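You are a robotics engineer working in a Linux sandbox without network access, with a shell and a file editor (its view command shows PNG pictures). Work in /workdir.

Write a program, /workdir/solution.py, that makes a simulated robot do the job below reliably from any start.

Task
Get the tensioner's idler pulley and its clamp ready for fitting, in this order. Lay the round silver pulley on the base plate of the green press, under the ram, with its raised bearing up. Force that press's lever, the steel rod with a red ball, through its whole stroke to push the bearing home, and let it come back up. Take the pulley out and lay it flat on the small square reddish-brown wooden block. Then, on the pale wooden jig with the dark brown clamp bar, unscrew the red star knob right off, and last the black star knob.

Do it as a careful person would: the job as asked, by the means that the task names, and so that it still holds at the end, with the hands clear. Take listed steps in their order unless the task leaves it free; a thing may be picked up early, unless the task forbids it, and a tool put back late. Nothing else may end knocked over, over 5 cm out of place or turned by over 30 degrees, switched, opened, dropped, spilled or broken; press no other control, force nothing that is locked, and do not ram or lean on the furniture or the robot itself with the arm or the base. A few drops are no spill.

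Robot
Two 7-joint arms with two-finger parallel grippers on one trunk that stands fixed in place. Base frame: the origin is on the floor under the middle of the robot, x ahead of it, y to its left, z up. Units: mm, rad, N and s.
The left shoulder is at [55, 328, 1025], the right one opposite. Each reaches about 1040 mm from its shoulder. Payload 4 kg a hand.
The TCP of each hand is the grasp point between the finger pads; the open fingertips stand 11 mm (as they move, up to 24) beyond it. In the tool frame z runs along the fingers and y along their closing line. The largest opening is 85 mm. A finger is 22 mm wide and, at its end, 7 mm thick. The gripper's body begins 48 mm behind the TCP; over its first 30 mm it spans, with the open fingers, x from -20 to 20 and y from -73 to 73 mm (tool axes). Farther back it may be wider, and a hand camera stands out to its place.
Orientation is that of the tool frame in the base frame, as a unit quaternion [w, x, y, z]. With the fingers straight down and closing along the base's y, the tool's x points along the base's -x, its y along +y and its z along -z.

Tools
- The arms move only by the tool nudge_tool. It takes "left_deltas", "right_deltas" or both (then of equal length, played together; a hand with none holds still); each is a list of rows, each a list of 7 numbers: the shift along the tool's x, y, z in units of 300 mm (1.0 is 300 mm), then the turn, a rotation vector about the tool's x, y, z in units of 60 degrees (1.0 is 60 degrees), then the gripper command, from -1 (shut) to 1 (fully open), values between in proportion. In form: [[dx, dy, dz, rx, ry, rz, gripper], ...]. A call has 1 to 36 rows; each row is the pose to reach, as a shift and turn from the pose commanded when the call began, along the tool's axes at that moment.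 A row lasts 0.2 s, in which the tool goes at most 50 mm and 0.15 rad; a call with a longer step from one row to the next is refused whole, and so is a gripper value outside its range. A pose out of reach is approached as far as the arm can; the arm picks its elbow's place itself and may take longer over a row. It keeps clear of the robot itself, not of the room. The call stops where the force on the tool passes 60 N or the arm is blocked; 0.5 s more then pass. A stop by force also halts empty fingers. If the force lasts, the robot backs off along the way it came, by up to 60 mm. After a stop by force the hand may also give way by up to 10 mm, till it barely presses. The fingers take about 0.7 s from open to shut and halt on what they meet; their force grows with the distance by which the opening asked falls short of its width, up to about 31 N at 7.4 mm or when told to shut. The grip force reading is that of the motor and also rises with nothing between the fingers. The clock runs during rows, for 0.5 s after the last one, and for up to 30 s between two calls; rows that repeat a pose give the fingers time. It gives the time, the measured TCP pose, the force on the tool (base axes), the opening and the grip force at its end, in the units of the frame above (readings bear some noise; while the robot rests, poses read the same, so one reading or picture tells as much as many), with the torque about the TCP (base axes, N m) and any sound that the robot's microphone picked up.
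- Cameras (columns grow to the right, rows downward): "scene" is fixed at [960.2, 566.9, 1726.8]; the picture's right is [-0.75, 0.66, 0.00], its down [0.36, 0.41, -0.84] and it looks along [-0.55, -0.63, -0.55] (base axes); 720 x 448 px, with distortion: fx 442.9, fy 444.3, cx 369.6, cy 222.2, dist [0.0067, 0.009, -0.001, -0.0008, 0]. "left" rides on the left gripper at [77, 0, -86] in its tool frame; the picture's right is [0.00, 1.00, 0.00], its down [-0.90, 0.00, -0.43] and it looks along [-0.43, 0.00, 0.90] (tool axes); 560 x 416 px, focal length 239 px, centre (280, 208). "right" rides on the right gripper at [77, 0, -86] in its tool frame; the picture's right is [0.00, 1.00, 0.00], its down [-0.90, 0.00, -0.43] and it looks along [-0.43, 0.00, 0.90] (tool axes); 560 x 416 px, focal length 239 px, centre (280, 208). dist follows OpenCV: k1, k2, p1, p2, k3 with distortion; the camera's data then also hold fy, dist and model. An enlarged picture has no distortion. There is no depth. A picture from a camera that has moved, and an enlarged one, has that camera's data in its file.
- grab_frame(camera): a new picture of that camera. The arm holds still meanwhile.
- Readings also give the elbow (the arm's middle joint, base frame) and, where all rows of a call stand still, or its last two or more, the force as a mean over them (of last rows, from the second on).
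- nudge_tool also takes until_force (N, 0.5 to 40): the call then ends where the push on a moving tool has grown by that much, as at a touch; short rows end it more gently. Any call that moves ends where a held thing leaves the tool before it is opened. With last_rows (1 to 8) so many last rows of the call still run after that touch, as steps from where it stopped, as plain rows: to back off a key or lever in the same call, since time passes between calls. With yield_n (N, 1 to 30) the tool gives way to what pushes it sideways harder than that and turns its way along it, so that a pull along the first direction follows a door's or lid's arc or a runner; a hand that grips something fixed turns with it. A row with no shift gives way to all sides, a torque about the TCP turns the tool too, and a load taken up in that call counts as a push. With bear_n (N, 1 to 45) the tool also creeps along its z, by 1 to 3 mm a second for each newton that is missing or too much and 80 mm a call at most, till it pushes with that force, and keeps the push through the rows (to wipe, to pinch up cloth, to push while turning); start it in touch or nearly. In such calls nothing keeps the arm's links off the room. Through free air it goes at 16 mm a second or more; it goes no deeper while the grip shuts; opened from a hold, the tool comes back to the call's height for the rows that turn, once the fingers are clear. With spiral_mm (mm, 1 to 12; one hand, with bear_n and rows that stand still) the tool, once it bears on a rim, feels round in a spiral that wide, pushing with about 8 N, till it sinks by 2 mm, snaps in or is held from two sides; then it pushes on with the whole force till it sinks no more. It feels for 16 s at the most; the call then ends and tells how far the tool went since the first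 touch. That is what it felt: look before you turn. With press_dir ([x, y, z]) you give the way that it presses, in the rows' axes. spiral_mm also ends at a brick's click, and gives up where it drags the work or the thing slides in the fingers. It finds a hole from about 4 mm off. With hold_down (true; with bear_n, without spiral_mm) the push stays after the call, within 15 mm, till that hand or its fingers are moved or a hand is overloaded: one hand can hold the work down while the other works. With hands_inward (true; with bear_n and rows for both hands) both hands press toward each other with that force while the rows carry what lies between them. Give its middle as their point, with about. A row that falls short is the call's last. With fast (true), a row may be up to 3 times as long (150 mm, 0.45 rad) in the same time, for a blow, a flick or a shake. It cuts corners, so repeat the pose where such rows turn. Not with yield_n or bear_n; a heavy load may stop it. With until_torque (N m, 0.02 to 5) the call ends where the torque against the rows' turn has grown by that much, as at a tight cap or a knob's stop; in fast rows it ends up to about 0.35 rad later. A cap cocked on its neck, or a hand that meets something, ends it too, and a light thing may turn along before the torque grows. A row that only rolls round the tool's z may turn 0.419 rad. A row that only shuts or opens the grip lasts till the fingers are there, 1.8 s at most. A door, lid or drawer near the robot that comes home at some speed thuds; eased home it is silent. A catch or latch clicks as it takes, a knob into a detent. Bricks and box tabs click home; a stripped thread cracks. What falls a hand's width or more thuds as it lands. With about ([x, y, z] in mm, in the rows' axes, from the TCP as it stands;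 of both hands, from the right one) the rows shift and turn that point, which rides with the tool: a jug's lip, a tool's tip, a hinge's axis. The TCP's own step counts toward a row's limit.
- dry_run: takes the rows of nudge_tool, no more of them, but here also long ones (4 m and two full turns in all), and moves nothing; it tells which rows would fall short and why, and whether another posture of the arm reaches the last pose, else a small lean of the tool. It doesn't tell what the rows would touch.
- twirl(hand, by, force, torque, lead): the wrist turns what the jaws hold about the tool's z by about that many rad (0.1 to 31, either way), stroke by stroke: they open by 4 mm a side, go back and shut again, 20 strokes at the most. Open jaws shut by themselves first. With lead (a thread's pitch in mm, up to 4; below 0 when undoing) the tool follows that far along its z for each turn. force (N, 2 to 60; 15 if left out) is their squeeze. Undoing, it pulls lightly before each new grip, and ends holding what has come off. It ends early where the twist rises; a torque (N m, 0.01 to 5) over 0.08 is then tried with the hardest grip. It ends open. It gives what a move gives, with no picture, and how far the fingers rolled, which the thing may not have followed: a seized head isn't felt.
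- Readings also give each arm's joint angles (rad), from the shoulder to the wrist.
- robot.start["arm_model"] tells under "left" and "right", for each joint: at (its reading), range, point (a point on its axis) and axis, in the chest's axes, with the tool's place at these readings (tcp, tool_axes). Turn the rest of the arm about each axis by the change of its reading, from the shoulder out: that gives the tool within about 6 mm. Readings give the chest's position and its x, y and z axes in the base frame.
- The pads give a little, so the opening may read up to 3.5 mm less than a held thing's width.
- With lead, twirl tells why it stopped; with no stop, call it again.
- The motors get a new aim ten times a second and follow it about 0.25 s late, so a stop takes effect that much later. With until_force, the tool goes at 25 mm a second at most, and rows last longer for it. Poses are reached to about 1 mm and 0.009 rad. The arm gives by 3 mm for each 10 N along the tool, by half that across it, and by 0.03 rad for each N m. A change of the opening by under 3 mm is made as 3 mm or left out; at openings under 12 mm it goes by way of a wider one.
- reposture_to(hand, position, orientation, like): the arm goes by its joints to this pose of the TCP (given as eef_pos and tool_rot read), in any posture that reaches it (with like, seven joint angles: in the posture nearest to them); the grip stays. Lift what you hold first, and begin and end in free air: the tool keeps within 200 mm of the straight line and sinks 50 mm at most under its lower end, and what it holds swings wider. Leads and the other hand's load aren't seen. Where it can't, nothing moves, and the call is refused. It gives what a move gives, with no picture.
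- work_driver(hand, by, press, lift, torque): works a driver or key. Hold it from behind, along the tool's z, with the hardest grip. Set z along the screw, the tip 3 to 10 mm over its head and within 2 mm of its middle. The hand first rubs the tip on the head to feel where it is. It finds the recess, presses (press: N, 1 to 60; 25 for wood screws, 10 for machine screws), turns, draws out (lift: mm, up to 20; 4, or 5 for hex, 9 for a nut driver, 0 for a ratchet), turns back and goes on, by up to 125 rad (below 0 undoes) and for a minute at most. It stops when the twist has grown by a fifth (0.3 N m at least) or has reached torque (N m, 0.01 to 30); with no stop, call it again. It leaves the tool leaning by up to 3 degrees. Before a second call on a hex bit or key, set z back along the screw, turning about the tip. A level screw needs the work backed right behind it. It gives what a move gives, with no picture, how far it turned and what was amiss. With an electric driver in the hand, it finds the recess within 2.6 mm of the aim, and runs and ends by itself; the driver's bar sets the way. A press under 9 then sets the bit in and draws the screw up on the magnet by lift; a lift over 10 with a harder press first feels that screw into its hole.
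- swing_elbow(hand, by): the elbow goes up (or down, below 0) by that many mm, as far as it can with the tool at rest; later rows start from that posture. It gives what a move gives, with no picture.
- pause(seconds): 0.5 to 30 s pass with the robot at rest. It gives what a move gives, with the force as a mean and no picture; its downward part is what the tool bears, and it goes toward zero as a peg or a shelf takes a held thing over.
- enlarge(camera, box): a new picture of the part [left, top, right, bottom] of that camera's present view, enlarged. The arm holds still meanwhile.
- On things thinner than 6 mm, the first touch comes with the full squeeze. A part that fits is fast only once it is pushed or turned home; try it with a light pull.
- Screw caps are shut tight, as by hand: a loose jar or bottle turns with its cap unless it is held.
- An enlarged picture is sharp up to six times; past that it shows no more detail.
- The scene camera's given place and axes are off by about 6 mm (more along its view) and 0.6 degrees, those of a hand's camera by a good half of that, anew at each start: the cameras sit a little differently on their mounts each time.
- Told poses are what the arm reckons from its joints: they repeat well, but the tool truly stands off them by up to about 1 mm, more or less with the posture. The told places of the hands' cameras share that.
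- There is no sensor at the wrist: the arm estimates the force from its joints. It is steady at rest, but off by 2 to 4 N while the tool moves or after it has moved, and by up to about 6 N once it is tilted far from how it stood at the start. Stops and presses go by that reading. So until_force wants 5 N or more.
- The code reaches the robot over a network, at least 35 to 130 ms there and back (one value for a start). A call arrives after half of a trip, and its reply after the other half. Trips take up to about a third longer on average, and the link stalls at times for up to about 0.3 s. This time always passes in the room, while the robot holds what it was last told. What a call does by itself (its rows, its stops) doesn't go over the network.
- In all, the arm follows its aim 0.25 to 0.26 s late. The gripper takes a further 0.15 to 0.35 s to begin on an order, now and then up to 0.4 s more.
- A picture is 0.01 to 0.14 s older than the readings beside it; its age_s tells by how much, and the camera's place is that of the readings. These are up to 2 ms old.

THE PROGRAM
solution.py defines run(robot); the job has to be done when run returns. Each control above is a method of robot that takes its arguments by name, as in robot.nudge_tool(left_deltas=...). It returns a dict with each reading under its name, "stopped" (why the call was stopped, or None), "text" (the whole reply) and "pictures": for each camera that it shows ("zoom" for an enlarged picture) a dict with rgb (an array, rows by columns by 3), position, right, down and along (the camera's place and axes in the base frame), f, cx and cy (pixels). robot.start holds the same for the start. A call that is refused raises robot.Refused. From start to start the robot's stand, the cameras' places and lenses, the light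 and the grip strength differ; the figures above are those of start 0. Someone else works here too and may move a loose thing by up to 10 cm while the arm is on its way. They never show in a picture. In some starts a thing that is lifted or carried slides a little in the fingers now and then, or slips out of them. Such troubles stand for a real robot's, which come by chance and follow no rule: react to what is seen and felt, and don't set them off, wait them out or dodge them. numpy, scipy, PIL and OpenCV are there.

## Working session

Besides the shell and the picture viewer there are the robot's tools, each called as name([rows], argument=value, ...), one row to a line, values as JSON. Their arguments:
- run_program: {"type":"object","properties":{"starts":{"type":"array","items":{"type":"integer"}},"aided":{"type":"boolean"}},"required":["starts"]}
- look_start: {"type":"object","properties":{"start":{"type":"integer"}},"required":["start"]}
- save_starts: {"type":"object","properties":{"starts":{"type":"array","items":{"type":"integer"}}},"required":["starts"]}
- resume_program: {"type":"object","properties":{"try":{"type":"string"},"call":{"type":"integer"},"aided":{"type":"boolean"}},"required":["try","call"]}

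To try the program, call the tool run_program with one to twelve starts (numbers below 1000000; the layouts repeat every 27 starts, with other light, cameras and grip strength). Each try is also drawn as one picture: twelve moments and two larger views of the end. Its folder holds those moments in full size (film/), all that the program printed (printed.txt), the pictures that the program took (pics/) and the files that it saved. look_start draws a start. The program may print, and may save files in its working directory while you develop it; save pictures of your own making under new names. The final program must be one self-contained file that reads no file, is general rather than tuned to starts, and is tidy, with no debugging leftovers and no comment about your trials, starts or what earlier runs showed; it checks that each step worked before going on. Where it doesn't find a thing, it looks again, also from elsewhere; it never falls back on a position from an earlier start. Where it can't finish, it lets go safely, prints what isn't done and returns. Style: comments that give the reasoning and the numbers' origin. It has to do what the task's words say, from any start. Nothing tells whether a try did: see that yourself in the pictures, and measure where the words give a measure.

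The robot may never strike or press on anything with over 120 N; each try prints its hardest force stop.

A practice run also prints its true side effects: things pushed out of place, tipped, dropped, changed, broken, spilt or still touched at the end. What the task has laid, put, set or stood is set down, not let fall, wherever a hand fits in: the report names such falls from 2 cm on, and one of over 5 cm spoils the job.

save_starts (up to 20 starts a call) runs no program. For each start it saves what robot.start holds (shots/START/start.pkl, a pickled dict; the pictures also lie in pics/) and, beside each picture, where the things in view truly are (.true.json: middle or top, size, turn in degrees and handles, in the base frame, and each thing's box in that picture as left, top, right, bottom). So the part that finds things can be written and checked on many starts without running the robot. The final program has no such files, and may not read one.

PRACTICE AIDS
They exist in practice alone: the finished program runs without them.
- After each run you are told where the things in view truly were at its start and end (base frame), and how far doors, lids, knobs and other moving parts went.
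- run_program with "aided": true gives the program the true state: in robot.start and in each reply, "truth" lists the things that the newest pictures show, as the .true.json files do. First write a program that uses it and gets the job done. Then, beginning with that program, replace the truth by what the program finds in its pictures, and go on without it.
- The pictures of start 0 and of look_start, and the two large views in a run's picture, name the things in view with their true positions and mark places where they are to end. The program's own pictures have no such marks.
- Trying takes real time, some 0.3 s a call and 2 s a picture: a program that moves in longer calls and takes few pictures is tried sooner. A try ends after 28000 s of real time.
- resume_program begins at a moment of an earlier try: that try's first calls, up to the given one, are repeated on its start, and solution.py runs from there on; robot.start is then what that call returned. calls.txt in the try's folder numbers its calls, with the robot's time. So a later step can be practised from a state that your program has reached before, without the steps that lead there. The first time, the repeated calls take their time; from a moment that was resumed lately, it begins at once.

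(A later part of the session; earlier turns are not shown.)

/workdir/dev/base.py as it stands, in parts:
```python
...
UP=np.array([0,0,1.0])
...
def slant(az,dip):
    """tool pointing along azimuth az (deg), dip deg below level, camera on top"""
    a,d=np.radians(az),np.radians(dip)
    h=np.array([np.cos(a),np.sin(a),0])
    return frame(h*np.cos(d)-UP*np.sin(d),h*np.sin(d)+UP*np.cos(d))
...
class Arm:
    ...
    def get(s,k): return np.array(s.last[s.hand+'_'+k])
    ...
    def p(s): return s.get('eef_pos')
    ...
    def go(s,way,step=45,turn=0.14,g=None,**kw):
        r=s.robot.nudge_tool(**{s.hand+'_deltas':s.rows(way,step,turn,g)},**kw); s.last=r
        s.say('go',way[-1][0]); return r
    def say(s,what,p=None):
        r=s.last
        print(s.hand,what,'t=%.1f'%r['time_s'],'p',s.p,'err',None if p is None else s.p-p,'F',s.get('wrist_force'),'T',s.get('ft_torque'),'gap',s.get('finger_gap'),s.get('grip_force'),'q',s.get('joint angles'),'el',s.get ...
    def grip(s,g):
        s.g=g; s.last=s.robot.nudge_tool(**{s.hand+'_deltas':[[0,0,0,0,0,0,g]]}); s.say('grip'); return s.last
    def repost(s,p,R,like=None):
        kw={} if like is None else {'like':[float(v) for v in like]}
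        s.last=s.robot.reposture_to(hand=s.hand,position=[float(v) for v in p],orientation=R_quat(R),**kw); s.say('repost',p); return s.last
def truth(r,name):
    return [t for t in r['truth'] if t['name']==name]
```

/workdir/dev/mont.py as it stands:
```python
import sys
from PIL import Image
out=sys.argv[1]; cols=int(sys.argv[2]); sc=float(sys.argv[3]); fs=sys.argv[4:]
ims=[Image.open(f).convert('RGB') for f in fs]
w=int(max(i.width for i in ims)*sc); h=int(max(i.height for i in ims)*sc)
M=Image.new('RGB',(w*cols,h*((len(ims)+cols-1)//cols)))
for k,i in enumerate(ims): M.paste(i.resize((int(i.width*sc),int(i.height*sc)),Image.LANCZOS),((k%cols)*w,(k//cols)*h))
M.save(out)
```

View /workdir/pics/z.png

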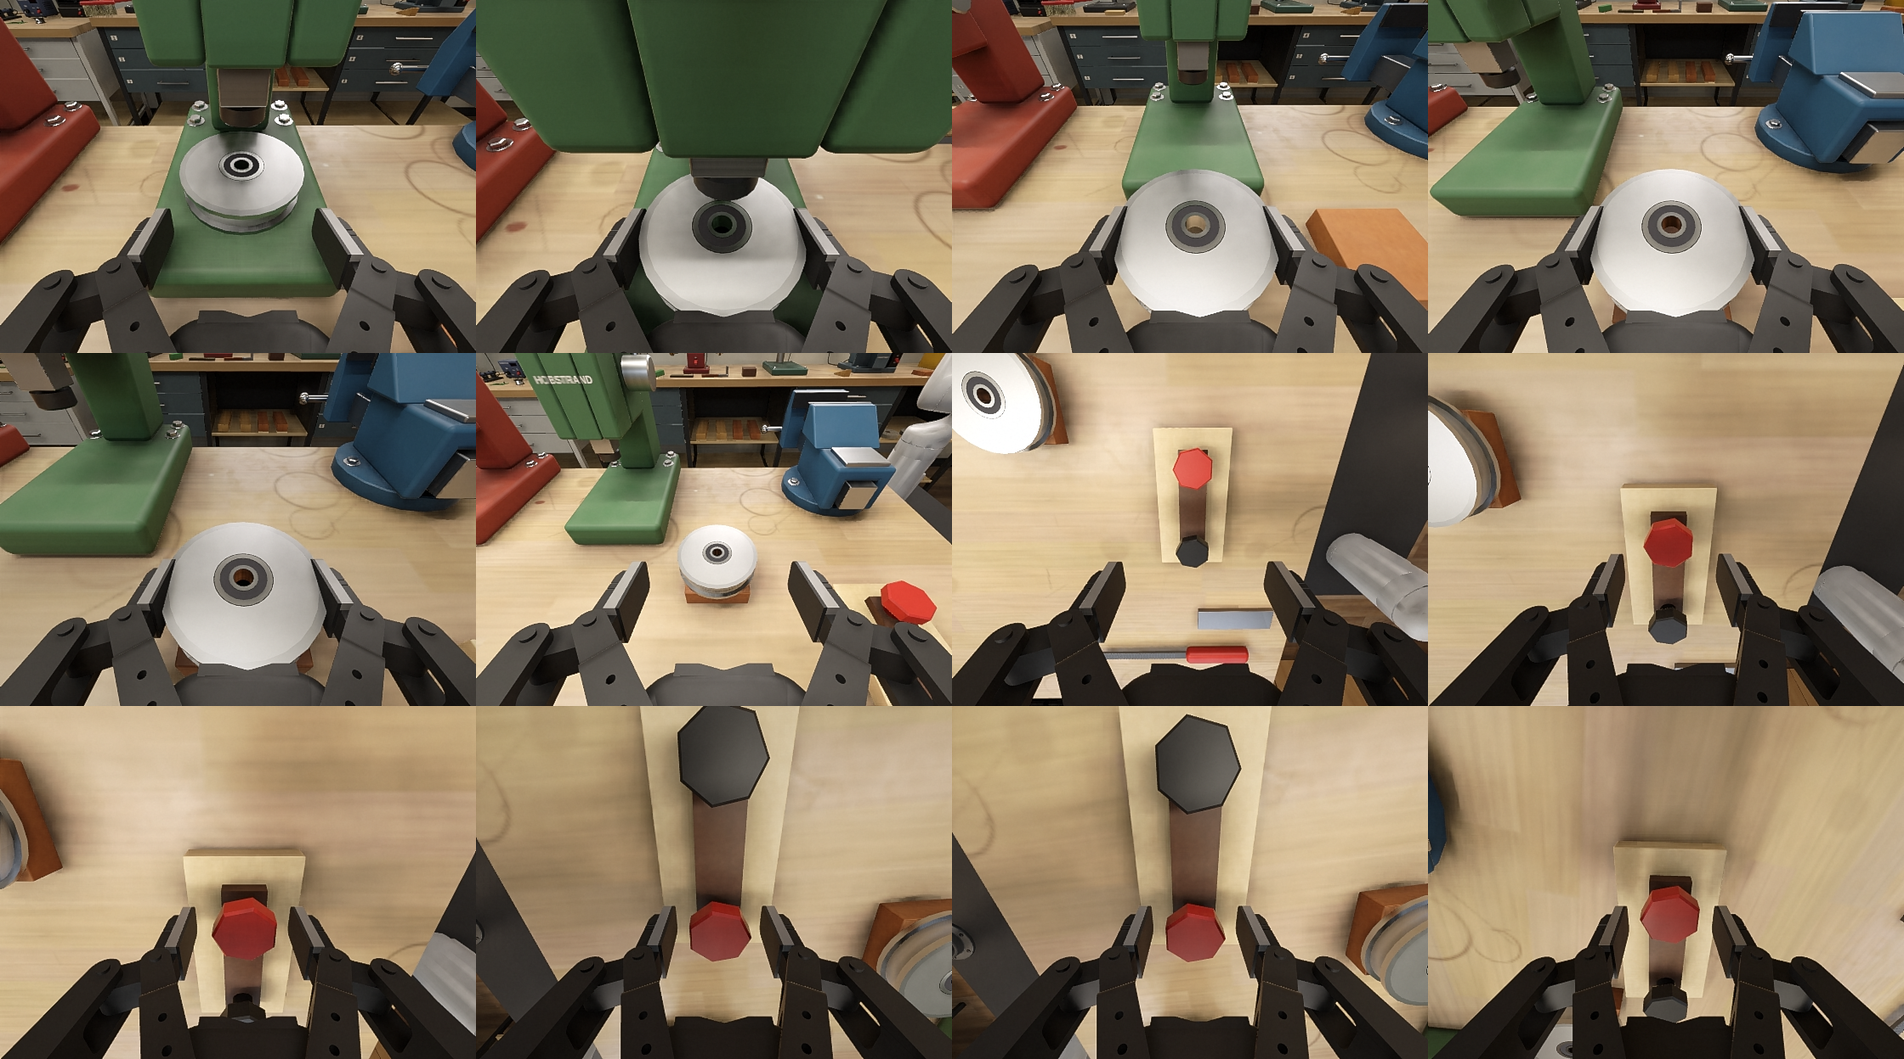

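```bash
cd /workdir; cat > dev/e5.py <<'E'
def tr(r,*names):
    for n in names:
        for t in truth(r,n): print('   TRUE',n,t.get('centre',t.get('top')),t.get('tilt'),t.get('yaw'),t.get('now'))
def txt(r): print('   TXT',[l for l in r['text'].split('\n') if not l.startswith(('right_','left_','chest','time'))])
def zoom_at(robot,cam,P,half):
    c=robot.grab_frame(camera=cam)['pictures'][cam]
    d=np.array(P)-c['position']; z=d@c['along']; u=c['cx']+c['f']*(d@c['right'])/z; v=c['cy']+c['f']*(d@c['down'])/z
    H,W=c['rgb'].shape[:2]; hv=half*H/W
    u=np.clip(u,half,W-half); v=np.clip(v,hv,H-hv)
    return robot.enlarge(camera=cam,box=[int(u-half),int(v-hv),int(u+half),int(v+hv)])
def run(robot):
    st=robot.start
    L=Arm(robot,'left'); Rr=Arm(robot,'right')
    R=slant(-80,30)
    C=np.array([420,228,918.])
    tip=np.array([-11,0,24.])
    L.go([(C-R@tip+[0,20,120],R)],step=30,g=-1)
    L.go([(C-R@tip+[0,0,10],R)],step=20)
    L.go([(C-R@tip+[0,0,-10],R)],step=4,until_force=6)
    L.last=robot.nudge_tool(left_deltas=[[0,0,0,0,0,0,-1]]*6,bear_n=20,hold_down=True,press_dir=[float(v) for v in R.T@-UP]); L.say('hold'); txt(L.last)
    Kn=np.array([420,116,954.])
    R=slant(60,90)
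    Rr.go([(Kn+[0,-100,200],slant(50,60)),(Kn+[0,0,60],R)],step=30,g=0.4); robot.grab_frame(camera='right')
    Rr.go([(Kn+[0,0,0],R)],step=15); robot.grab_frame(camera='right')
    zoom_at(robot,'scene',Kn+[0,50,40],110)
    for i in range(4):
        Rr.last=robot.twirl(hand='right',by=-12.5,force=25,lead=-1.25); Rr.say('twirl'); txt(Rr.last); print(Rr.last['left_wrist_force'])
        r=robot.grab_frame(camera='right'); tr(r,'star knob','clamping jig')
        if Rr.get('grip_force')>5: break
    zoom_at(robot,'scene',Kn+[0,50,40],110)
E
cat dev/base.py dev/e5.py > solution.py
```

```text
(no output)
```

resume_program(try="006_start0", call=102, aided=true)

```text
start 0: the program ran to its end; ended at 137 s after 14 calls; force stops 0; side effects: jig plate is still touched; picture: runs/007_start0/film.png
truly, at the start (base frame, mm): idler pulley middle [570.0, -75.0, 911.0], turned 0.0 degrees; arbor press anvil top [730.0, -60.0, 940.0], turned 180.0 degrees; arbor press lever middle [680.0, -129.0, 1191.0], turned to -0.0 degrees (shut 0.0, open 115.0); cherry foot block middle [590.0, 60.0, 912.0], turned 0.0 degrees; clamping jig middle [420.0, 160.0, 920.0], turned 90.0 degrees; vise handle middle [390.0, -306.0, 950.0], turned to 0.0 degrees (shut 0.0, open 4080.0); vise jaw middle [390.0, -211.0, 963.0], slid to 0.0 (shut 0.0, open 68.0); steel flat bar middle [350.0, 360.0, 904.0], turned 0.0 degrees; star knob middle [420.0, 206.0, 941.0], turned 90.0 degrees; mill file middle [450.0, 440.0, 911.0], turned 0.0 degrees; jig clamp bar middle [420.0, 160.0, 923.0], turned 90.0 degrees; star knob middle [420.0, 116.0, 941.0], turned 90.0 degrees; pulley bearing middle [570.0, -75.0, 926.0], slid to 0.0 (shut 0.0, open 10.0)
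truly, at the end (base frame, mm): idler pulley middle [590.0, 58.0, 936.0], turned -1.0 degrees; arbor press anvil top [730.0, -60.0, 940.0], turned 180.0 degrees; arbor press lever middle [680.0, -129.0, 1191.0], turned to -0.0 degrees (shut 0.0, open 115.0); cherry foot block middle [590.0, 60.0, 912.0], turned 0.0 degrees; clamping jig middle [420.0, 153.0, 920.0], turned 90.0 degrees; star knob middle [420.0, 199.0, 941.0], turned 90.0 degrees; jig clamp bar middle [420.0, 154.0, 923.0], turned 90.0 degrees; star knob middle [420.0, 109.0, 941.0], turned 90.0 degrees; steel flat bar middle [350.0, 360.0, 904.0], turned 0.0 degrees; mill file middle [450.0, 440.0, 911.0], turned 0.0 degrees; pulley bearing middle [590.0, 58.0, 941.0], slid to 10.0 (shut 0.0, open 10.0); vise jaw middle [390.0, -211.0, 963.0], slid to 0.0 (shut 0.0, open 68.0); arbor press ram middle [730.0, -60.0, 1117.0], slid to 0.0 (shut 0.0, open 40.0); vise handle middle [390.0, -306.0, 950.0], turned to 0.0 degrees (shut 0.0, open 4080.0)
truly, parts that move: arbor press lever turns from 0 (shut) to 115 (open) degrees: -0 at the start, -0 to -0 on the way, -0 at the end; vise handle turns from 0 (shut) to 4080 (open) degrees: 0 at the start, 0 to 0 on the way, 0 at the end; vise jaw slides from 0 (shut) to 68 (open) mm: 0 at the start, 0 to 0 on the way, 0 at the end; pulley bearing slides from 0 (shut) to 10 (open) mm: 0 at the start, 0 to 10 on the way, 10 at the end; arbor press ram slides from 0 (shut) to 40 (open) mm: 0 at the start, 0 to 0 on the way, 0 at the end; rivet press lever turns from 0 (shut) to 92 (open) degrees: -0 at the start, -0 to -0 on the way, -0 at the end; copper rivet slides from 0 (shut) to 5 (open) mm: 0 at the start, 0 to 0 on the way, 0 at the end; brass leaf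 turns from 0 (shut) to 360 (open) degrees: 0 at the start, 0 to 0 on the way, 0 at the end
left go t=123.1 p [ 417.6  264.2 1059.3] err [ 0.25  1.15 -0.23] F [ 0.5  3.1 -2. ] T [-0.65  0.07 -0.26] gap 0.0 24.7 q [-1.18  0.46 -0.84  1.95 -0.73  1.23  2.14] el [ 123.1  503.2 1402.9] None
left go t=124.9 p [417.5 242.6 949. ] err [ 0.15 -0.45 -0.53] F [ 2.1  3.9 -0.4] T [-0.45  0.23 -0.37] gap 0.0 24.0 q [-1.06  0.7  -0.77  2.11 -0.74  0.89  2.35] el [ 186.1  567.2 1349. ] None
left go t=126.4 p [417.5 243.  939.4] err [ 0.15 -0.05  9.87] F [0.5 4.1 1.7] T [-0.25  0.19 -0.3 ] gap 0.0 24.4 q [-1.05  0.72 -0.76  2.12 -0.74  0.87  2.37] el [ 190.9  572.9 1343. ] stopped in row 5 (left hand): the force on the tool changed by as much as was asked; the commanded pose now lies on the row's line, as far along as the tool got
left hold t=128.2 p [417.2 243.1 939.1] err None F [ 0.8  5.6 19.3] T [-0.64  0.23 -0.44] gap 0.0 21.2 q [-1.06  0.74 -0.77  2.13 -0.75  0.86  2.4 ] el [ 190.1  577.8 1339. ] None
   TXT ["left joints allow a turn about the tool's z of: [2.793, -5.934]", 'stops so far: 1']
right go t=132.3 p [ 420.3   51.9 1104. ] err [  0.3 -64.1  90. ] F [-1.  -0.8  1.2] T [ 0.01 -0.17 -0.03] gap 59.2 0.0 q [ 3.06 -0.6   1.66  1.45 -2.4  -1.31  2.72] el [ 292.  -337.9 1376.1] None
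right go t=133.4 p [ 420.3   51.5 1104.4] err [  0.3 -64.5 150.4] F [-1.  -0.8  1.3] T [ 0.01 -0.18 -0.03] gap 59.2 0.1 q [ 3.05 -0.6   1.66  1.45 -2.4  -1.31  2.72] el [ 292.  -337.9 1376.1] None
right twirl t=136.4 p [ 420.4   51.6 1103.8] err None F [ 1.4 -0.4  1.4] T [-0.15 -0.01 -0.01] gap 0.0 19.1 q [ 3.06 -0.6   1.66  1.45 -2.4  -1.32  2.72] el [ 292.9 -336.  1376.2] the jaws are shut, and hold nothing
   TXT ['stops so far: 1', 'fingers rolled: 0.0', 'strokes: 0', 'stopped: the jaws are shut, and hold nothing']
[0.9, 5.6, 19.4]
   TRUE star knob [420.0, 199.0, 941.0] 0 90.0 None
   TRUE star knob [420.0, 109.0, 941.0] 0 90.0 None
   TRUE clamping jig [420.0, 153.0, 920.0] 0 90.0 None
```

```bash
cd /workdir; python3 - <<'E'
s=open('dev/e5.py').read()
s=s.replace("R=slant(-80,30)","R=slant(-55,30)").replace("C=np.array([420,228,918.])","C=np.array([393,230,918.])")
s=s.replace("""    Rr.go([(Kn+[0,-100,200],slant(50,60)),(Kn+[0,0,60],R)],step=30,g=0.4); robot.grab_frame(camera='right')""",
"""    Rr.go([(Kn+[0,0,60],R)],step=30,g=0.4); robot.grab_frame(camera='right')""")
s=s.replace("    R=slant(-55,30)\n","    Rr.repost([450,-100,1150],slant(50,70),[0.5,0.5,0,1.4,0,1.0,1.57])\n    R=slant(-55,30)\n")
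s=s.replace("L.go([(C-R@tip+[0,20,120],R)],step=30,g=-1)","L.go([([520,280,1080],slant(-80,30)),(C-R@tip+[0,20,120],R)],step=30,g=-1)")
open('dev/e5.py','w').write(s)
E
cat dev/base.py dev/e5.py > solution.py
```

```text
(no output)
```

resume_program(try="006_start0", call=102, aided=true)

```text
start 0: the program ran to its end; ended at 400 s after 21 calls; force stops 0; side effects: jig plate is still touched; star knob1 is still touched; picture: runs/008_start0/film.png
truly, at the start (base frame, mm): idler pulley middle [570.0, -75.0, 911.0], turned 0.0 degrees; arbor press anvil top [730.0, -60.0, 940.0], turned 180.0 degrees; arbor press lever middle [680.0, -129.0, 1191.0], turned to -0.0 degrees (shut 0.0, open 115.0); cherry foot block middle [590.0, 60.0, 912.0], turned 0.0 degrees; clamping jig middle [420.0, 160.0, 920.0], turned 90.0 degrees; vise handle middle [390.0, -306.0, 950.0], turned to 0.0 degrees (shut 0.0, open 4080.0); vise jaw middle [390.0, -211.0, 963.0], slid to 0.0 (shut 0.0, open 68.0); steel flat bar middle [350.0, 360.0, 904.0], turned 0.0 degrees; star knob middle [420.0, 206.0, 941.0], turned 90.0 degrees; mill file middle [450.0, 440.0, 911.0], turned 0.0 degrees; jig clamp bar middle [420.0, 160.0, 923.0], turned 90.0 degrees; star knob middle [420.0, 116.0, 941.0], turned 90.0 degrees; pulley bearing middle [570.0, -75.0, 926.0], slid to 0.0 (shut 0.0, open 10.0)
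truly, at the end (base frame, mm): idler pulley middle [590.0, 58.0, 936.0], turned -1.0 degrees; arbor press anvil top [730.0, -60.0, 940.0], turned 180.0 degrees; arbor press lever middle [680.0, -129.0, 1191.0], turned to -0.0 degrees (shut 0.0, open 115.0); cherry foot block middle [590.0, 60.0, 912.0], turned 0.0 degrees; clamping jig middle [433.0, 163.0, 920.0], turned 79.0 degrees; star knob middle [425.0, 120.0, 954.0], turned 89.0 degrees; star knob middle [442.0, 208.0, 941.0], turned 79.0 degrees; jig clamp bar middle [433.0, 164.0, 923.0], turned 79.0 degrees; steel flat bar middle [350.0, 360.0, 904.0], turned 0.0 degrees; pulley bearing middle [590.0, 58.0, 941.0], slid to 10.0 (shut 0.0, open 10.0); mill file middle [450.0, 440.0, 911.0], turned 0.0 degrees; vise jaw middle [390.0, -211.0, 963.0], slid to 0.0 (shut 0.0, open 68.0); arbor press ram middle [730.0, -60.0, 1117.0], slid to 0.0 (shut 0.0, open 40.0); vise handle middle [390.0, -306.0, 950.0], turned to 0.0 degrees (shut 0.0, open 4080.0)
truly, parts that move: arbor press lever turns from 0 (shut) to 115 (open) degrees: -0 at the start, -0 to -0 on the way, -0 at the end; vise handle turns from 0 (shut) to 4080 (open) degrees: 0 at the start, 0 to 0 on the way, 0 at the end; vise jaw slides from 0 (shut) to 68 (open) mm: 0 at the start, 0 to 0 on the way, 0 at the end; pulley bearing slides from 0 (shut) to 10 (open) mm: 0 at the start, 0 to 10 on the way, 10 at the end; arbor press ram slides from 0 (shut) to 40 (open) mm: 0 at the start, 0 to 0 on the way, 0 at the end; island bench top left drawer slides from 0 (shut) to 370 (open) mm: 0 at the start, 0 to 0 on the way, 0 at the end; island bench middle left drawer slides from 0 (shut) to 370 (open) mm: 0 at the start, 0 to 0 on the way,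 0 at the end
-1.5   1.01 -1.4   2.53 -0.44  0.06  1.8 ] el [  74.   684.  1252.1] None
   TXT ['left hand out of reach, approached as far as the arm can: row 2 (row 2: joint 4 at its end (1 is at the shoulder); short by 0.0 mm and 0.0 rad)', "left joints allow a turn about the tool's z of: [2.967, -3.491]", 'stops so far: 1']
right go t=140.8 p [ 419.7  115.4 1013.1] err [-0.3 -0.6 -0.9] F [-1.2  0.2 -1. ] T [ 0.07 -0.32  0.12] gap 59.2 0.0 q [ 1.07  0.68  0.4   1.01 -0.24  1.5   0.31] el [ 193.1  -98.1 1350. ] None
right go t=142.3 p [419.8 116.3 954.8] err [-0.2  0.3  0.8] F [-2.9 -2.2  0. ] T [ 0.28 -0.52  0.01] gap 59.2 0.0 q [ 1.07  0.7   0.37  1.16 -0.25  1.32  0.33] el [ 196.1  -92.  1344. ] None
right twirl t=214.0 p [422.9 121.3 960. ] err None F [-1.  -0.5  2.2] T [ 0.15 -0.25 -0.09] gap 53.5 0.1 q [ 0.6   0.81 -0.69  1.07  0.5   1.43  2.82] el [ 313.1 -163.9 1316.9] None
   TXT ['stops so far: 1', 'fingers rolled: -12.409', 'strokes: 6']
[-1.5, 1.9, -2.2]
   TRUE star knob [424.0, 121.0, 943.0] 0 91.0 None
   TRUE star knob [442.0, 209.0, 941.0] 0 78.0 None
   TRUE clamping jig [433.0, 164.0, 920.0] 0 78.0 None
right twirl t=288.6 p [424.  119.8 972.1] err None F [ 0.4 -1.  -1.7] T [0.18 0.01 0.05] gap 52.7 0.1 q [ 0.56  0.82 -0.78  1.05  0.55  1.46  2.73] el [ 320.9 -173.1 1315. ] None
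   TXT ['stops so far: 1', 'fingers rolled: -12.497', 'strokes: 5']
[-0.5, 2.5, -3.3]
   TRUE star knob [426.0, 121.0, 945.0] 0 84.0 None
   TRUE star knob [443.0, 209.0, 941.0] 0 79.0 None
   TRUE clamping jig [434.0, 164.0, 920.0] 0 79.0 None
right twirl t=362.3 p [424.9 119.  979.3] err None F [-1.2 -0.1 -1.1] T [ 0.03 -0.15 -0.16] gap 54.0 0.1 q [ 0.55  0.81 -0.79  1.05  0.55  1.47  2.66] el [ 321.  -177.1 1316.9] None
   TXT ['stops so far: 1', 'fingers rolled: -12.497', 'strokes: 5']
[0.1, 3.0, -3.7]
   TRUE star knob [425.0, 119.0, 947.0] 0 79.0 None
   TRUE star knob [442.0, 208.0, 941.0] 0 79.0 None
   TRUE clamping jig [433.0, 163.0, 920.0] 0 79.0 None
right twirl t=399.4 p [424.  119.6 987. ] err None F [-0.1 -2.6 -2.2] T [ 0.36 -0.16 -0.18] gap 36.3 30.8 q [ 0.54  0.82 -0.84  1.04  0.58  1.49  2.82] el [ 325.  -180.  1316.1] it has come off its thread and is still held
   TXT ['stops so far: 1', 'fingers rolled: -6.458', 'strokes: 3', 'stopped: it has come off its thread and is still held']
[0.4, 2.5, -3.2]
   TRUE star knob [425.0, 120.0, 954.0] 1 89.0 None
   TRUE star knob [442.0, 208.0, 941.0] 0 79.0 None
   TRUE clamping jig [433.0, 163.0, 920.0] 0 79.0 None
```

```bash
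cd /workdir; head -6 runs/008_start0/printed.txt | cut -c1-330; P=runs/008_start0/pics; python3 dev/mont.py pics/z.png 3 0.85 $(ls $P/*zoom.png | tail -n 2) $(ls $P/*right.png | tail -n 4)
```

```text
right repost t=128.3 p [ 450.4  -99.4 1150.3] err [0.4 0.6 0.3] F [-0.8 -2.2  0.6] T [ 0.26 -0.11  0.05] gap 85.3 0.1 q [ 0.9   0.09  0.54  1.5  -0.23  1.26  0.53] el [  91.  -301.  1442.9] None
left go t=131.1 p [ 384.7  264.5 1059.6] err [0.47 1.98 0.07] F [ 0.8  3.2 -2.5] T [-0.59  0.1  -0.56] gap 0.0 24.7 q [-1.49  0.08 -0.78  2.34 -1.09  1.22  2.33] el [  55.1  359.1 1445. ] None
left go t=135.6 p [385.2 242.  951.1] err [ 0.97 -0.52  1.57] F [ 0.2  2.3 -1. ] T [-0.49  0.13 -0.43] gap 0.0 24.8 q [-1.52  0.98 -1.44  2.53 -0.47  0.08  1.81] el [  65.9  677.  1263.2] None
left go t=136.4 p [385.3 242.1 950.9] err [ 1.07 -0.42 21.37] F [ 0.2  2.1 -1. ] T [-0.46  0.14 -0.43] gap 0.0 25.0 q [-1.52  0.99 -1.44  2.53 -0.47  0.08  1.81] el [  65.9  677.  1263.2] None
left hold t=138.4 p [387.1 243.7 940.5] err None F [ 0.5  1.7 -2.8] T [-0.58 -0.07 -0.3 ] gap 0.0 24.9 q [-1.5   1.01 -1.4   2.53 -0.44  0.06  1.8 ] el [  74.   684.  1252.1] None
   TXT ['left hand out of reach, approached as far as the arm can: row 2 (row 2: joint 4 at its end (1 is at the shoulder); short by 0.0 mm and 0.0 rad)', "left joints allow a turn about the tool's z of: [2.967, -3.491]", 'stops so far: 1']
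```

View /workdir/pics/z.png

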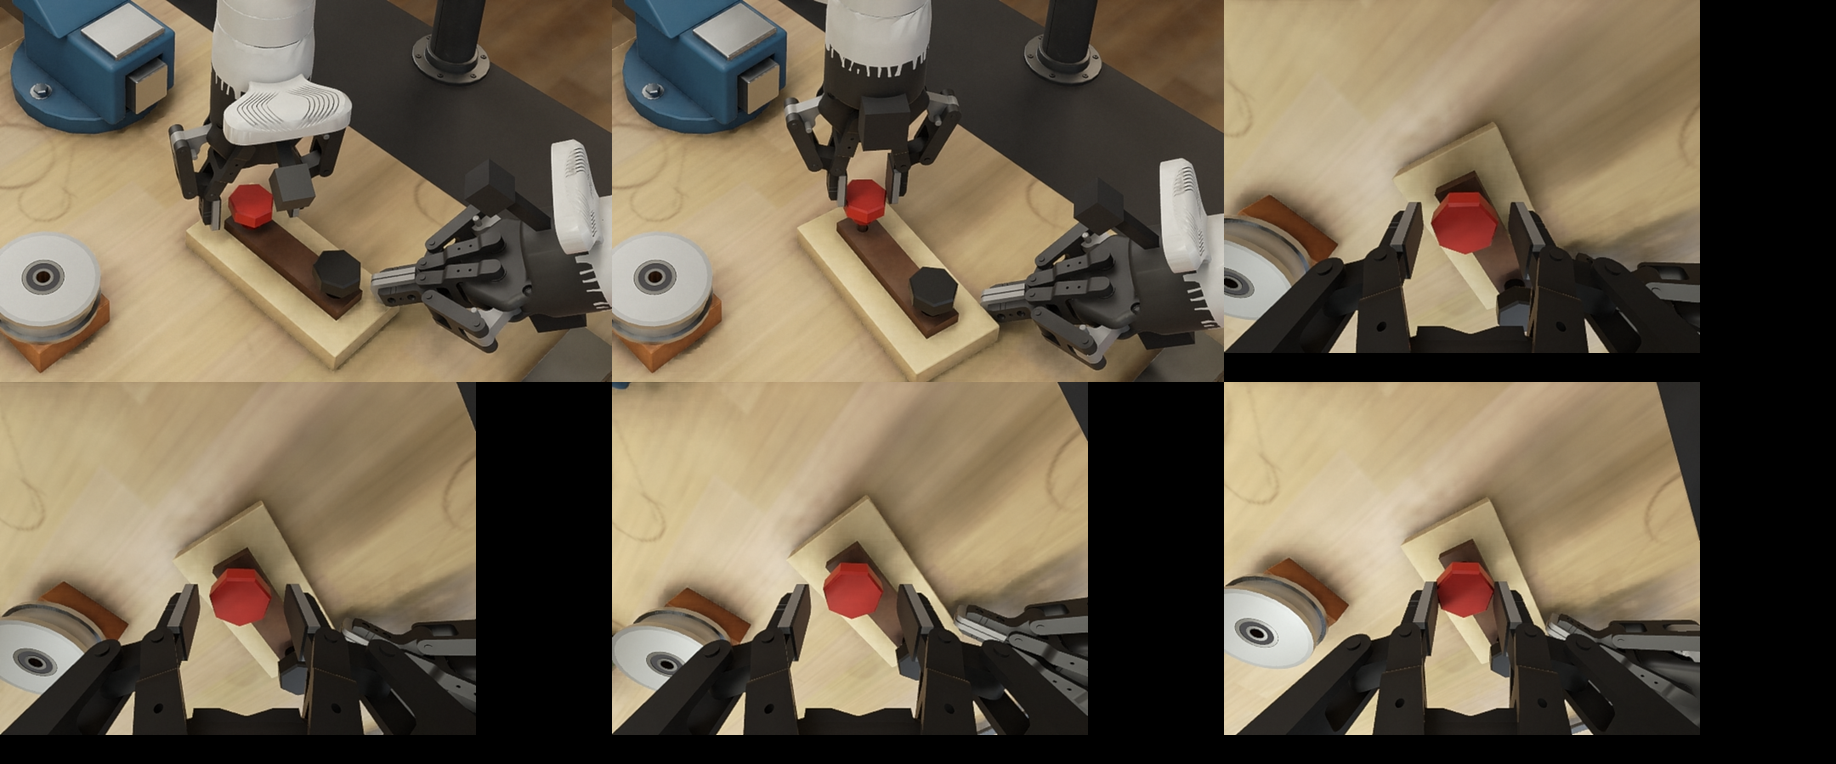

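```bash
cd /workdir; python3 - <<'E'
s=open('dev/e5.py').read()
s=s[:s.index('def run')]+'''
def say(s,what,p=None):
    r=s.last
    print(s.hand,what,'t=%.1f'%r['time_s'],'p',s.p,'F',s.get('wrist_force'),'gap',s.get('finger_gap'),'q',s.get('joint angles')[[0,1,2,6]],(r['stopped'] or '')[:50])
Arm.say=say
def tr(r,*names): print('   TRUE',[(t['centre'],t['yaw'],t['tilt']) for n in names for t in truth(r,n)])
def run(robot):
    st=robot.start
    L=Arm(robot,'left'); Rr=Arm(robot,'right')
    Rr.repost([450,-100,1150],slant(50,70),[0.5,0.5,0,1.4,0,1.0,1.57])
    R=slant(-90,35)
    C=np.array([420,230,917.])
    L.go([([520,280,1080],slant(-90,35)),(C+[0,50,50],R)],step=30,g=1)
    L.go([(C+[0,25,5],R),(C,R)],step=10)
    L.grip(-1)
    Kn=np.array([420,116,954.])
    R=slant(-160,90)
    Rr.go([(Kn+[0,0,60],slant(20,90))],step=30,g=0.4)
    Rr.go([(Kn+[0,0,0],slant(20,90))],step=15); robot.grab_frame(camera='right')
    zoom_at(robot,'scene',Kn+[0,50,40],110)
    for i in range(12):
        Rr.last=robot.twirl(hand='right',by=-5,force=25,lead=-1.0); Rr.say('twirl')
        r=robot.grab_frame(camera='left'); tr(r,'star knob','clamping jig')
        if Rr.get('grip_force')>5: break
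    zoom_at(robot,'scene',Kn+[0,50,40],110)
'''
open('dev/e6.py','w').write(s)
E
cat dev/base.py dev/e6.py > solution.py
```

```text
(no output)
```

resume_program(try="006_start0", call=102, aided=true)

```text
start 0: the program ran to its end; ended at 393 s after 27 calls; force stops 0; side effects: jig plate is still touched; star knob1 is still touched; picture: runs/009_start0/film.png
truly, at the start (base frame, mm): idler pulley middle [570.0, -75.0, 911.0], turned 0.0 degrees; arbor press anvil top [730.0, -60.0, 940.0], turned 180.0 degrees; arbor press lever middle [680.0, -129.0, 1191.0], turned to -0.0 degrees (shut 0.0, open 115.0); cherry foot block middle [590.0, 60.0, 912.0], turned 0.0 degrees; clamping jig middle [420.0, 160.0, 920.0], turned 90.0 degrees; vise handle middle [390.0, -306.0, 950.0], turned to 0.0 degrees (shut 0.0, open 4080.0); vise jaw middle [390.0, -211.0, 963.0], slid to 0.0 (shut 0.0, open 68.0); steel flat bar middle [350.0, 360.0, 904.0], turned 0.0 degrees; star knob middle [420.0, 206.0, 941.0], turned 90.0 degrees; mill file middle [450.0, 440.0, 911.0], turned 0.0 degrees; jig clamp bar middle [420.0, 160.0, 923.0], turned 90.0 degrees; star knob middle [420.0, 116.0, 941.0], turned 90.0 degrees; pulley bearing middle [570.0, -75.0, 926.0], slid to 0.0 (shut 0.0, open 10.0)
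truly, at the end (base frame, mm): idler pulley middle [590.0, 58.0, 936.0], turned -1.0 degrees; arbor press anvil top [730.0, -60.0, 940.0], turned 180.0 degrees; arbor press lever middle [680.0, -129.0, 1191.0], turned to -0.0 degrees (shut 0.0, open 115.0); cherry foot block middle [590.0, 60.0, 912.0], turned 0.0 degrees; clamping jig middle [420.0, 157.0, 920.0], turned 90.0 degrees; star knob middle [420.0, 113.0, 954.0], turned 118.0 degrees; star knob middle [420.0, 202.0, 941.0], turned 90.0 degrees; jig clamp bar middle [420.0, 157.0, 923.0], turned 90.0 degrees; steel flat bar middle [350.0, 360.0, 904.0], turned 0.0 degrees; pulley bearing middle [590.0, 58.0, 941.0], slid to 10.0 (shut 0.0, open 10.0); mill file middle [450.0, 440.0, 911.0], turned 0.0 degrees; vise jaw middle [390.0, -211.0, 963.0], slid to 0.0 (shut 0.0, open 68.0); arbor press ram middle [730.0, -60.0, 1117.0], slid to 0.0 (shut 0.0, open 40.0); vise handle middle [390.0, -306.0, 950.0], turned to 0.0 degrees (shut 0.0, open 4080.0)
truly, parts that move: arbor press lever turns from 0 (shut) to 115 (open) degrees: -0 at the start, -0 to -0 on the way, -0 at the end; vise handle turns from 0 (shut) to 4080 (open) degrees: 0 at the start, 0 to 0 on the way, 0 at the end; vise jaw slides from 0 (shut) to 68 (open) mm: 0 at the start, 0 to 0 on the way, 0 at the end; pulley bearing slides from 0 (shut) to 10 (open) mm: 0 at the start, 0 to 10 on the way, 10 at the end; arbor press ram slides from 0 (shut) to 40 (open) mm: 0 at the start, 0 to 0 on the way, 0 at the end; island bench top left drawer slides from 0 (shut) to 370 (open) mm: 0 at the start, 0 to 0 on the way, 0 at the end; island bench middle left drawer slides from 0 (shut) to 370 (open) mm: 0 at the start, 0 to 0 on the way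, 0 at the end
right repost t=128.3 p [ 450.4  -99.4 1150.3] F [-0.8 -2.2  0.6] gap 85.3 q [0.9  0.09 0.54 0.53] 
left go t=131.3 p [419.8 280.5 967. ] F [ 0.9  2.7 -2.8] gap 85.3 q [-0.99  0.66 -0.71  2.23] 
left go t=133.7 p [420.5 230.3 916.7] F [ 1.4  3.  -0.8] gap 85.3 q [-0.9   0.75 -0.72  2.28] 
left grip t=135.4 p [420.4 230.5 916.9] F [ 0.6  2.  -1.5] gap 80.0 q [-0.9   0.75 -0.72  2.28] 
right go t=137.8 p [ 419.5  115.3 1014.2] F [-1.2 -2.2  0.1] gap 59.2 q [ 1.12  0.69  0.5  -0.35] 
right go t=139.4 p [419.7 115.9 953.4] F [-1.6 -1.   0.5] gap 59.2 q [ 1.14  0.73  0.5  -0.32] 
right twirl t=175.1 p [419.7 113.6 956.7] F [-0.5 -0.4  1.8] gap 53.5 q [ 0.83  0.7  -0.12  1.28] 
   TRUE [([422.0, 114.0, 942.0], 10.0, 0), ([421.0, 205.0, 941.0], 90.0, 0), ([421.0, 159.0, 920.0], 90.0, 0)]
right twirl t=213.5 p [419.5 113.4 958.7] F [-1.8 -0.8  1.4] gap 53.5 q [0.9  0.69 0.03 0.05] 
   TRUE [([421.0, 113.0, 943.0], -63.0, 0), ([421.0, 205.0, 941.0], 90.0, 0), ([421.0, 159.0, 920.0], 90.0, 0)]
right twirl t=240.8 p [419.9 114.4 960.4] F [ 1.6 -0.9  0.1] gap 53.5 q [ 0.67  0.73 -0.46  1.68] 
   TRUE [([420.0, 113.0, 944.0], -136.0, 0), ([421.0, 204.0, 941.0], 90.0, 0), ([421.0, 158.0, 920.0], 90.0, 0)]
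right twirl t=279.4 p [420.9 113.  963.8] F [-0.1 -1.  -2. ] gap 52.5 q [ 0.78  0.7  -0.22  0.49] 
   TRUE [([420.0, 113.0, 945.0], 150.0, 0), ([420.0, 204.0, 941.0], 90.0, 0), ([420.0, 158.0, 920.0], 90.0, 0)]
right twirl t=307.7 p [420.1 111.3 966.6] F [ 0.1 -1.9  0.2] gap 52.7 q [ 0.56  0.76 -0.67  2.15] 
   TRUE [([421.0, 113.0, 946.0], 76.0, 0), ([420.0, 203.0, 941.0], 90.0, 0), ([420.0, 157.0, 920.0], 90.0, 0)]
right twirl t=345.4 p [418.9 111.4 969.3] F [-2.4 -2.1 -1.5] gap 54.0 q [ 0.68  0.7  -0.4   0.98] 
   TRUE [([421.0, 112.0, 947.0], 2.0, 0), ([420.0, 202.0, 941.0], 90.0, 0), ([420.0, 157.0, 920.0], 90.0, 0)]
right twirl t=372.9 p [418.8 110.9 970.8] F [-0.3 -2.1  2.3] gap 54.0 q [ 0.52  0.8  -0.82  2.63] 
   TRUE [([421.0, 111.0, 948.0], -72.0, 0), ([420.0, 202.0, 941.0], 90.0, 0), ([420.0, 156.0, 920.0], 90.0, 0)]
right twirl t=393.0 p [421.1 111.7 976.6] F [ 0.9 -0.6 -0.8] gap 36.3 q [ 0.5   0.81 -0.87  2.79] it has come off its thread and is still held
   TRUE [([420.0, 113.0, 954.0], 118.0, 1), ([420.0, 202.0, 941.0], 90.0, 0), ([420.0, 157.0, 920.0], 90.0, 0)]
```

```bash
cd /workdir; P=runs/009_start0/pics; python3 dev/mont.py pics/z.png 4 0.7 $(ls $P/*zoom.png | tail -n 2) $(ls $P/*left.png | tail -n 2)
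```

```text
(no output)
```

View /workdir/pics/z.png

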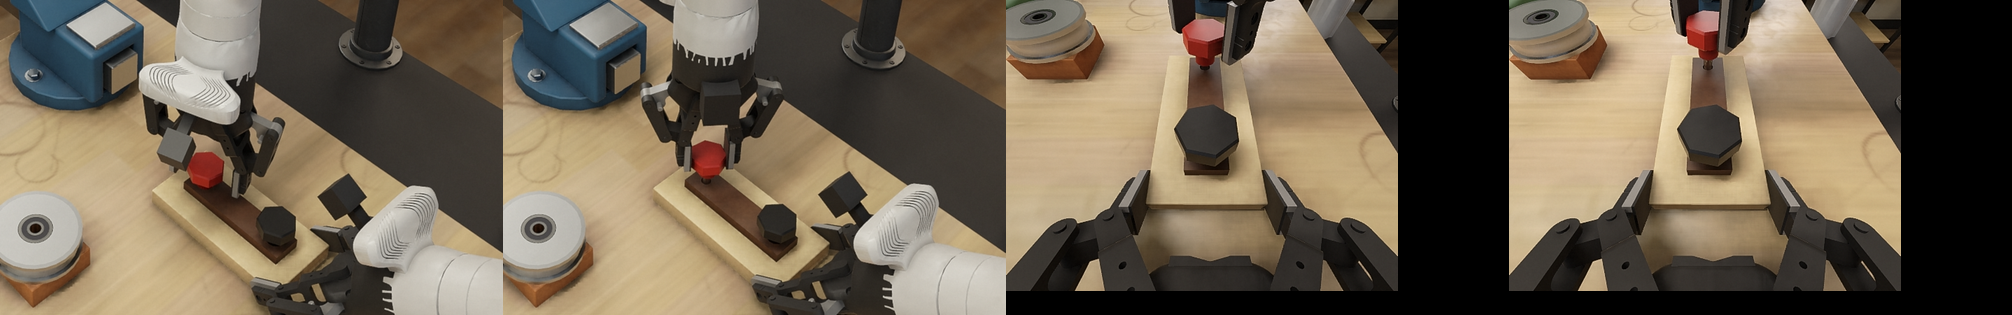

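```bash
cd /workdir; python3 - <<'E'
s=open('dev/e6.py').read()
s=s[:s.index('def run')]+'''
def unscrew(robot,T,H,Kn,sgn):
    cam=H.hand
    def roll(a,g):
        n=int(np.ceil(abs(a)/0.41))
        T.last=robot.nudge_tool(**{T.hand+'_deltas':[[0,0,0,0,0,-a*(i+1)/n/(np.pi/3),g] for i in range(n)]}); T.g=g; T.say('roll %.1f'%a)
    # wind back
    q7=T.get('joint angles')[6]
    roll(-2.6-sgn*q7,0.3)
    Rs=T.R
    z=Kn[2]
    for i in range(9):
        T.go([(np.array([Kn[0],Kn[1],z]),Rs)],g=0.3)
        T.grip(-1)
        roll(5.2,-1)
        z+=5.2/6.283*1.25
        p0=T.p
        T.go([(p0+[0,0,9],T.R)],step=3,until_force=6)
        r=robot.grab_frame(camera=cam); tr(r,'star knob','clamping jig')
        if T.last['stopped'] is None and i>=6: break
        T.go([(p0,T.R)])
        T.grip(0.3)
        roll(-5.2,0.3)
def put(robot,T,S):
    R=T.R
    T.go([(T.p+[0,0,25],R),(np.array([S[0],S[1],T.p[2]+25]),R),(np.array([S[0],S[1],940]),R)],step=25)
    T.go([(np.array([S[0],S[1],915]),R)],step=4,until_force=6)
    T.grip(0.4)
    T.go([(T.p+[0,0,120],R)],step=25)
    tr(robot.grab_frame(camera=T.hand),'star knob','clamping jig')
def run(robot):
    st=robot.start
    L=Arm(robot,'left'); Rr=Arm(robot,'right'); L.g=-1
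    unscrew(robot,Rr,L,np.array([420,116,953.]),1)
    put(robot,Rr,[335,130])
    L.last=Rr.last; L.grip(1)
    L.go([(L.p+[0,30,10],L.R),(L.p+[0,60,150],L.R)],step=25)
    Rr.last=L.last
    R=slant(90,40); C=np.array([420,90,917.])
    Rr.repost(C+[0,-60,130],slant(90,50),[0.5,0.5,0,1.9,0,0.8,1.57])
    Rr.go([(C+[0,-35,30],R)],step=25,g=1); tr(robot.grab_frame(camera='right'),'clamping jig')
    Rr.go([(C+[0,-25,5],R),(C,R)],step=10)
    Rr.grip(-1)
    zoom_at(robot,'scene',C+[0,-50,60],130)
'''
open('dev/e7.py','w').write(s)
E
cat dev/base.py dev/e7.py > solution.py; sed -n 103,110p runs/009_start0/calls.txt | paste -sd';'
```

```text
103 128.3 s reposture_to;104 131.3 s nudge_tool;105 133.7 s nudge_tool;106 135.4 s nudge_tool;107 137.8 s nudge_tool;108 139.4 s nudge_tool;109 139.5 s grab_frame;110 139.6 s grab_frame
```

resume_program(try="009_start0", call=108, aided=true)

```text
start 0: the program ran to its end; ended at 288 s after 76 calls; force stops 1, the hardest at 63 N; side effects: jig plate is still touched; clamp bar is still touched; picture: runs/010_start0/film.png
truly, at the start (base frame, mm): idler pulley middle [570.0, -75.0, 911.0], turned 0.0 degrees; arbor press anvil top [730.0, -60.0, 940.0], turned 180.0 degrees; arbor press lever middle [680.0, -129.0, 1191.0], turned to -0.0 degrees (shut 0.0, open 115.0); cherry foot block middle [590.0, 60.0, 912.0], turned 0.0 degrees; clamping jig middle [420.0, 160.0, 920.0], turned 90.0 degrees; vise handle middle [390.0, -306.0, 950.0], turned to 0.0 degrees (shut 0.0, open 4080.0); vise jaw middle [390.0, -211.0, 963.0], slid to 0.0 (shut 0.0, open 68.0); steel flat bar middle [350.0, 360.0, 904.0], turned 0.0 degrees; star knob middle [420.0, 206.0, 941.0], turned 90.0 degrees; mill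 file middle [450.0, 440.0, 911.0], turned 0.0 degrees; jig clamp bar middle [420.0, 160.0, 923.0], turned 90.0 degrees; star knob middle [420.0, 116.0, 941.0], turned 90.0 degrees; pulley bearing middle [570.0, -75.0, 926.0], slid to 0.0 (shut 0.0, open 10.0)
truly, at the end (base frame, mm): idler pulley middle [590.0, 58.0, 936.0], turned -1.0 degrees; arbor press anvil top [730.0, -60.0, 940.0], turned 180.0 degrees; arbor press lever middle [680.0, -129.0, 1191.0], turned to -0.0 degrees (shut 0.0, open 115.0); cherry foot block middle [590.0, 60.0, 912.0], turned 0.0 degrees; clamping jig middle [419.0, 154.0, 920.0], turned 100.0 degrees; jig clamp bar middle [419.0, 154.0, 923.0], turned 99.0 degrees; star knob middle [332.0, 128.0, 913.0], turned -58.0 degrees; star knob middle [411.0, 200.0, 941.0], turned 100.0 degrees; pulley bearing middle [590.0, 58.0, 941.0], slid to 10.0 (shut 0.0, open 10.0); steel flat bar middle [350.0, 360.0, 904.0], turned 0.0 degrees; mill file middle [450.0, 440.0, 911.0], turned 0.0 degrees; vise jaw middle [390.0, -211.0, 963.0], slid to -0.0 (shut 0.0, open 68.0); arbor press ram middle [730.0, -60.0, 1117.0], slid to 0.0 (shut 0.0, open 40.0); vise handle middle [390.0, -306.0, 950.0], turned to -0.0 degrees (shut 0.0, open 4080.0)
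truly, parts that move: arbor press lever turns from 0 (shut) to 115 (open) degrees: -0 at the start, -0 to -0 on the way, -0 at the end; vise handle turns from 0 (shut) to 4080 (open) degrees: 0 at the start, 0 to 0 on the way, -0 at the end; vise jaw slides from 0 (shut) to 68 (open) mm: 0 at the start, 0 to 0 on the way, -0 at the end; pulley bearing slides from 0 (shut) to 10 (open) mm: 0 at the start, 0 to 10 on the way, 10 at the end; arbor press ram slides from 0 (shut) to 40 (open) mm: 0 at the start, 0 to 0 on the way, 0 at the end; island bench top left drawer slides from 0 (shut) to 370 (open) mm: 0 at the start, 0 to 0 on the way, 0 at the end; island bench middle left drawer slides from 0 (shut) to 370 (open) mm: 0 at the start, 0 to 0 on the way, 0 at the end
26 -2.27] 
right grip t=242.0 p [421.1 115.  959.1] F [-2.4 -0.3  0.4] gap 36.3 q [ 1.4   0.93  1.26 -2.27] 
right roll 5.2 t=246.9 p [421.8 114.1 960.2] F [-0.7 -2.9  0.6] gap 36.3 q [ 0.41  0.99 -1.27  1.83] 
right go t=248.4 p [420.9 114.4 963.8] F [-0.7 -1.4 -1. ] gap 36.3 q [ 0.42  0.99 -1.26  1.83] stopped in row 3 (right hand): the force on the to
   TRUE [([420.0, 114.0, 959.0], 7.0, 1), ([419.0, 205.0, 951.0], 90.0, 1), ([419.0, 159.0, 930.0], 90.0, 1)]
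right go t=249.3 p [421.5 114.2 961.5] F [-0.1 -0.8  1.9] gap 36.3 q [ 0.41  0.99 -1.26  1.83] 
right grip t=250.7 p [421.6 114.4 960.3] F [ 0.3 -1.2 -1.5] gap 54.8 q [ 0.42  1.   -1.26  1.84] 
right roll -5.2 t=255.7 p [421.4 114.6 960.8] F [-0.7 -1.1 -2.1] gap 54.8 q [ 1.37  0.89  1.14 -2.33] 
right go t=256.6 p [420.5 115.6 959.8] F [ 0.5 -1.7 -1.2] gap 54.8 q [ 1.37  0.89  1.14 -2.32] 
right grip t=258.3 p [420.3 115.8 959.8] F [-3.3  0.9  0.3] gap 35.7 q [ 1.37  0.89  1.14 -2.32] 
right roll 5.2 t=263.4 p [421.7 115.5 960. ] F [ 0.7 -4.5  1.1] gap 35.7 q [ 0.42  1.   -1.26  1.83] 
right go t=264.6 p [420.5 116.  968.7] F [-0.7 -2.7 -2.5] gap 35.7 q [ 0.43  0.99 -1.26  1.84] 
   TRUE [([419.0, 114.0, 966.0], -56.0, 1), ([419.0, 204.0, 950.0], 90.0, 1), ([419.0, 159.0, 928.0], 90.0, 1)]
right go t=266.9 p [335.1 129.6 939.8] F [-0.7 -2.4  0.6] gap 35.7 q [ 0.48  0.95 -1.25  1.61] 
right go t=269.0 p [335.3 129.7 923.5] F [-0.7 -3.6  2.9] gap 35.7 q [ 0.48  0.97 -1.25  1.6 ] stopped in row 7 (right hand): the force on the to
right grip t=270.4 p [335.3 129.9 923.5] F [-0.6 -3.   1.9] gap 59.2 q [ 0.48  0.98 -1.25  1.6 ] 
right go t=272.2 p [ 334.7  129.1 1044.2] F [-2.2 -1.4  0.3] gap 59.2 q [ 0.53  0.85 -1.3   1.71] 
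   TRUE [([419.0, 204.0, 950.0], 90.0, 1), ([332.0, 128.0, 913.0], -58.0, 0), ([419.0, 159.0, 928.0], 90.0, 1)]
left grip t=273.5 p [418.7 230.  926.1] F [ 2.1  1.4 -1.1] gap 85.3 q [-0.93  0.78 -0.74  2.29] 
left go t=275.7 p [ 419.   289.7 1076.9] F [ 0.6  2.5 -3.2] gap 85.3 q [-1.09  0.52 -0.79  2.08] 
right repost t=281.3 p [ 420.    29.7 1046.7] F [ 1.6 -1.4 -1.7] gap 59.2 q [-0.04  0.34 -0.61  1.4 ] 
right go t=283.0 p [420.   58.4 963.4] F [ 4.   9.3 25.5] gap 85.3 q [-0.05  0.54 -0.69  1.76] 
   TRUE [([418.0, 159.0, 920.0], 90.0, 0)]
right go t=285.3 p [413.6  89.7 930.5] F [-0.2 -1.9 -0.3] gap 85.3 q [-0.11  0.72 -0.9   1.98] stopped in row 8 (right hand): the force on the to
right grip t=287.3 p [413.9  90.6 937.6] F [-3.  -3.7 17.8] gap 54.8 q [-0.16  0.76 -0.96  2.02]
```

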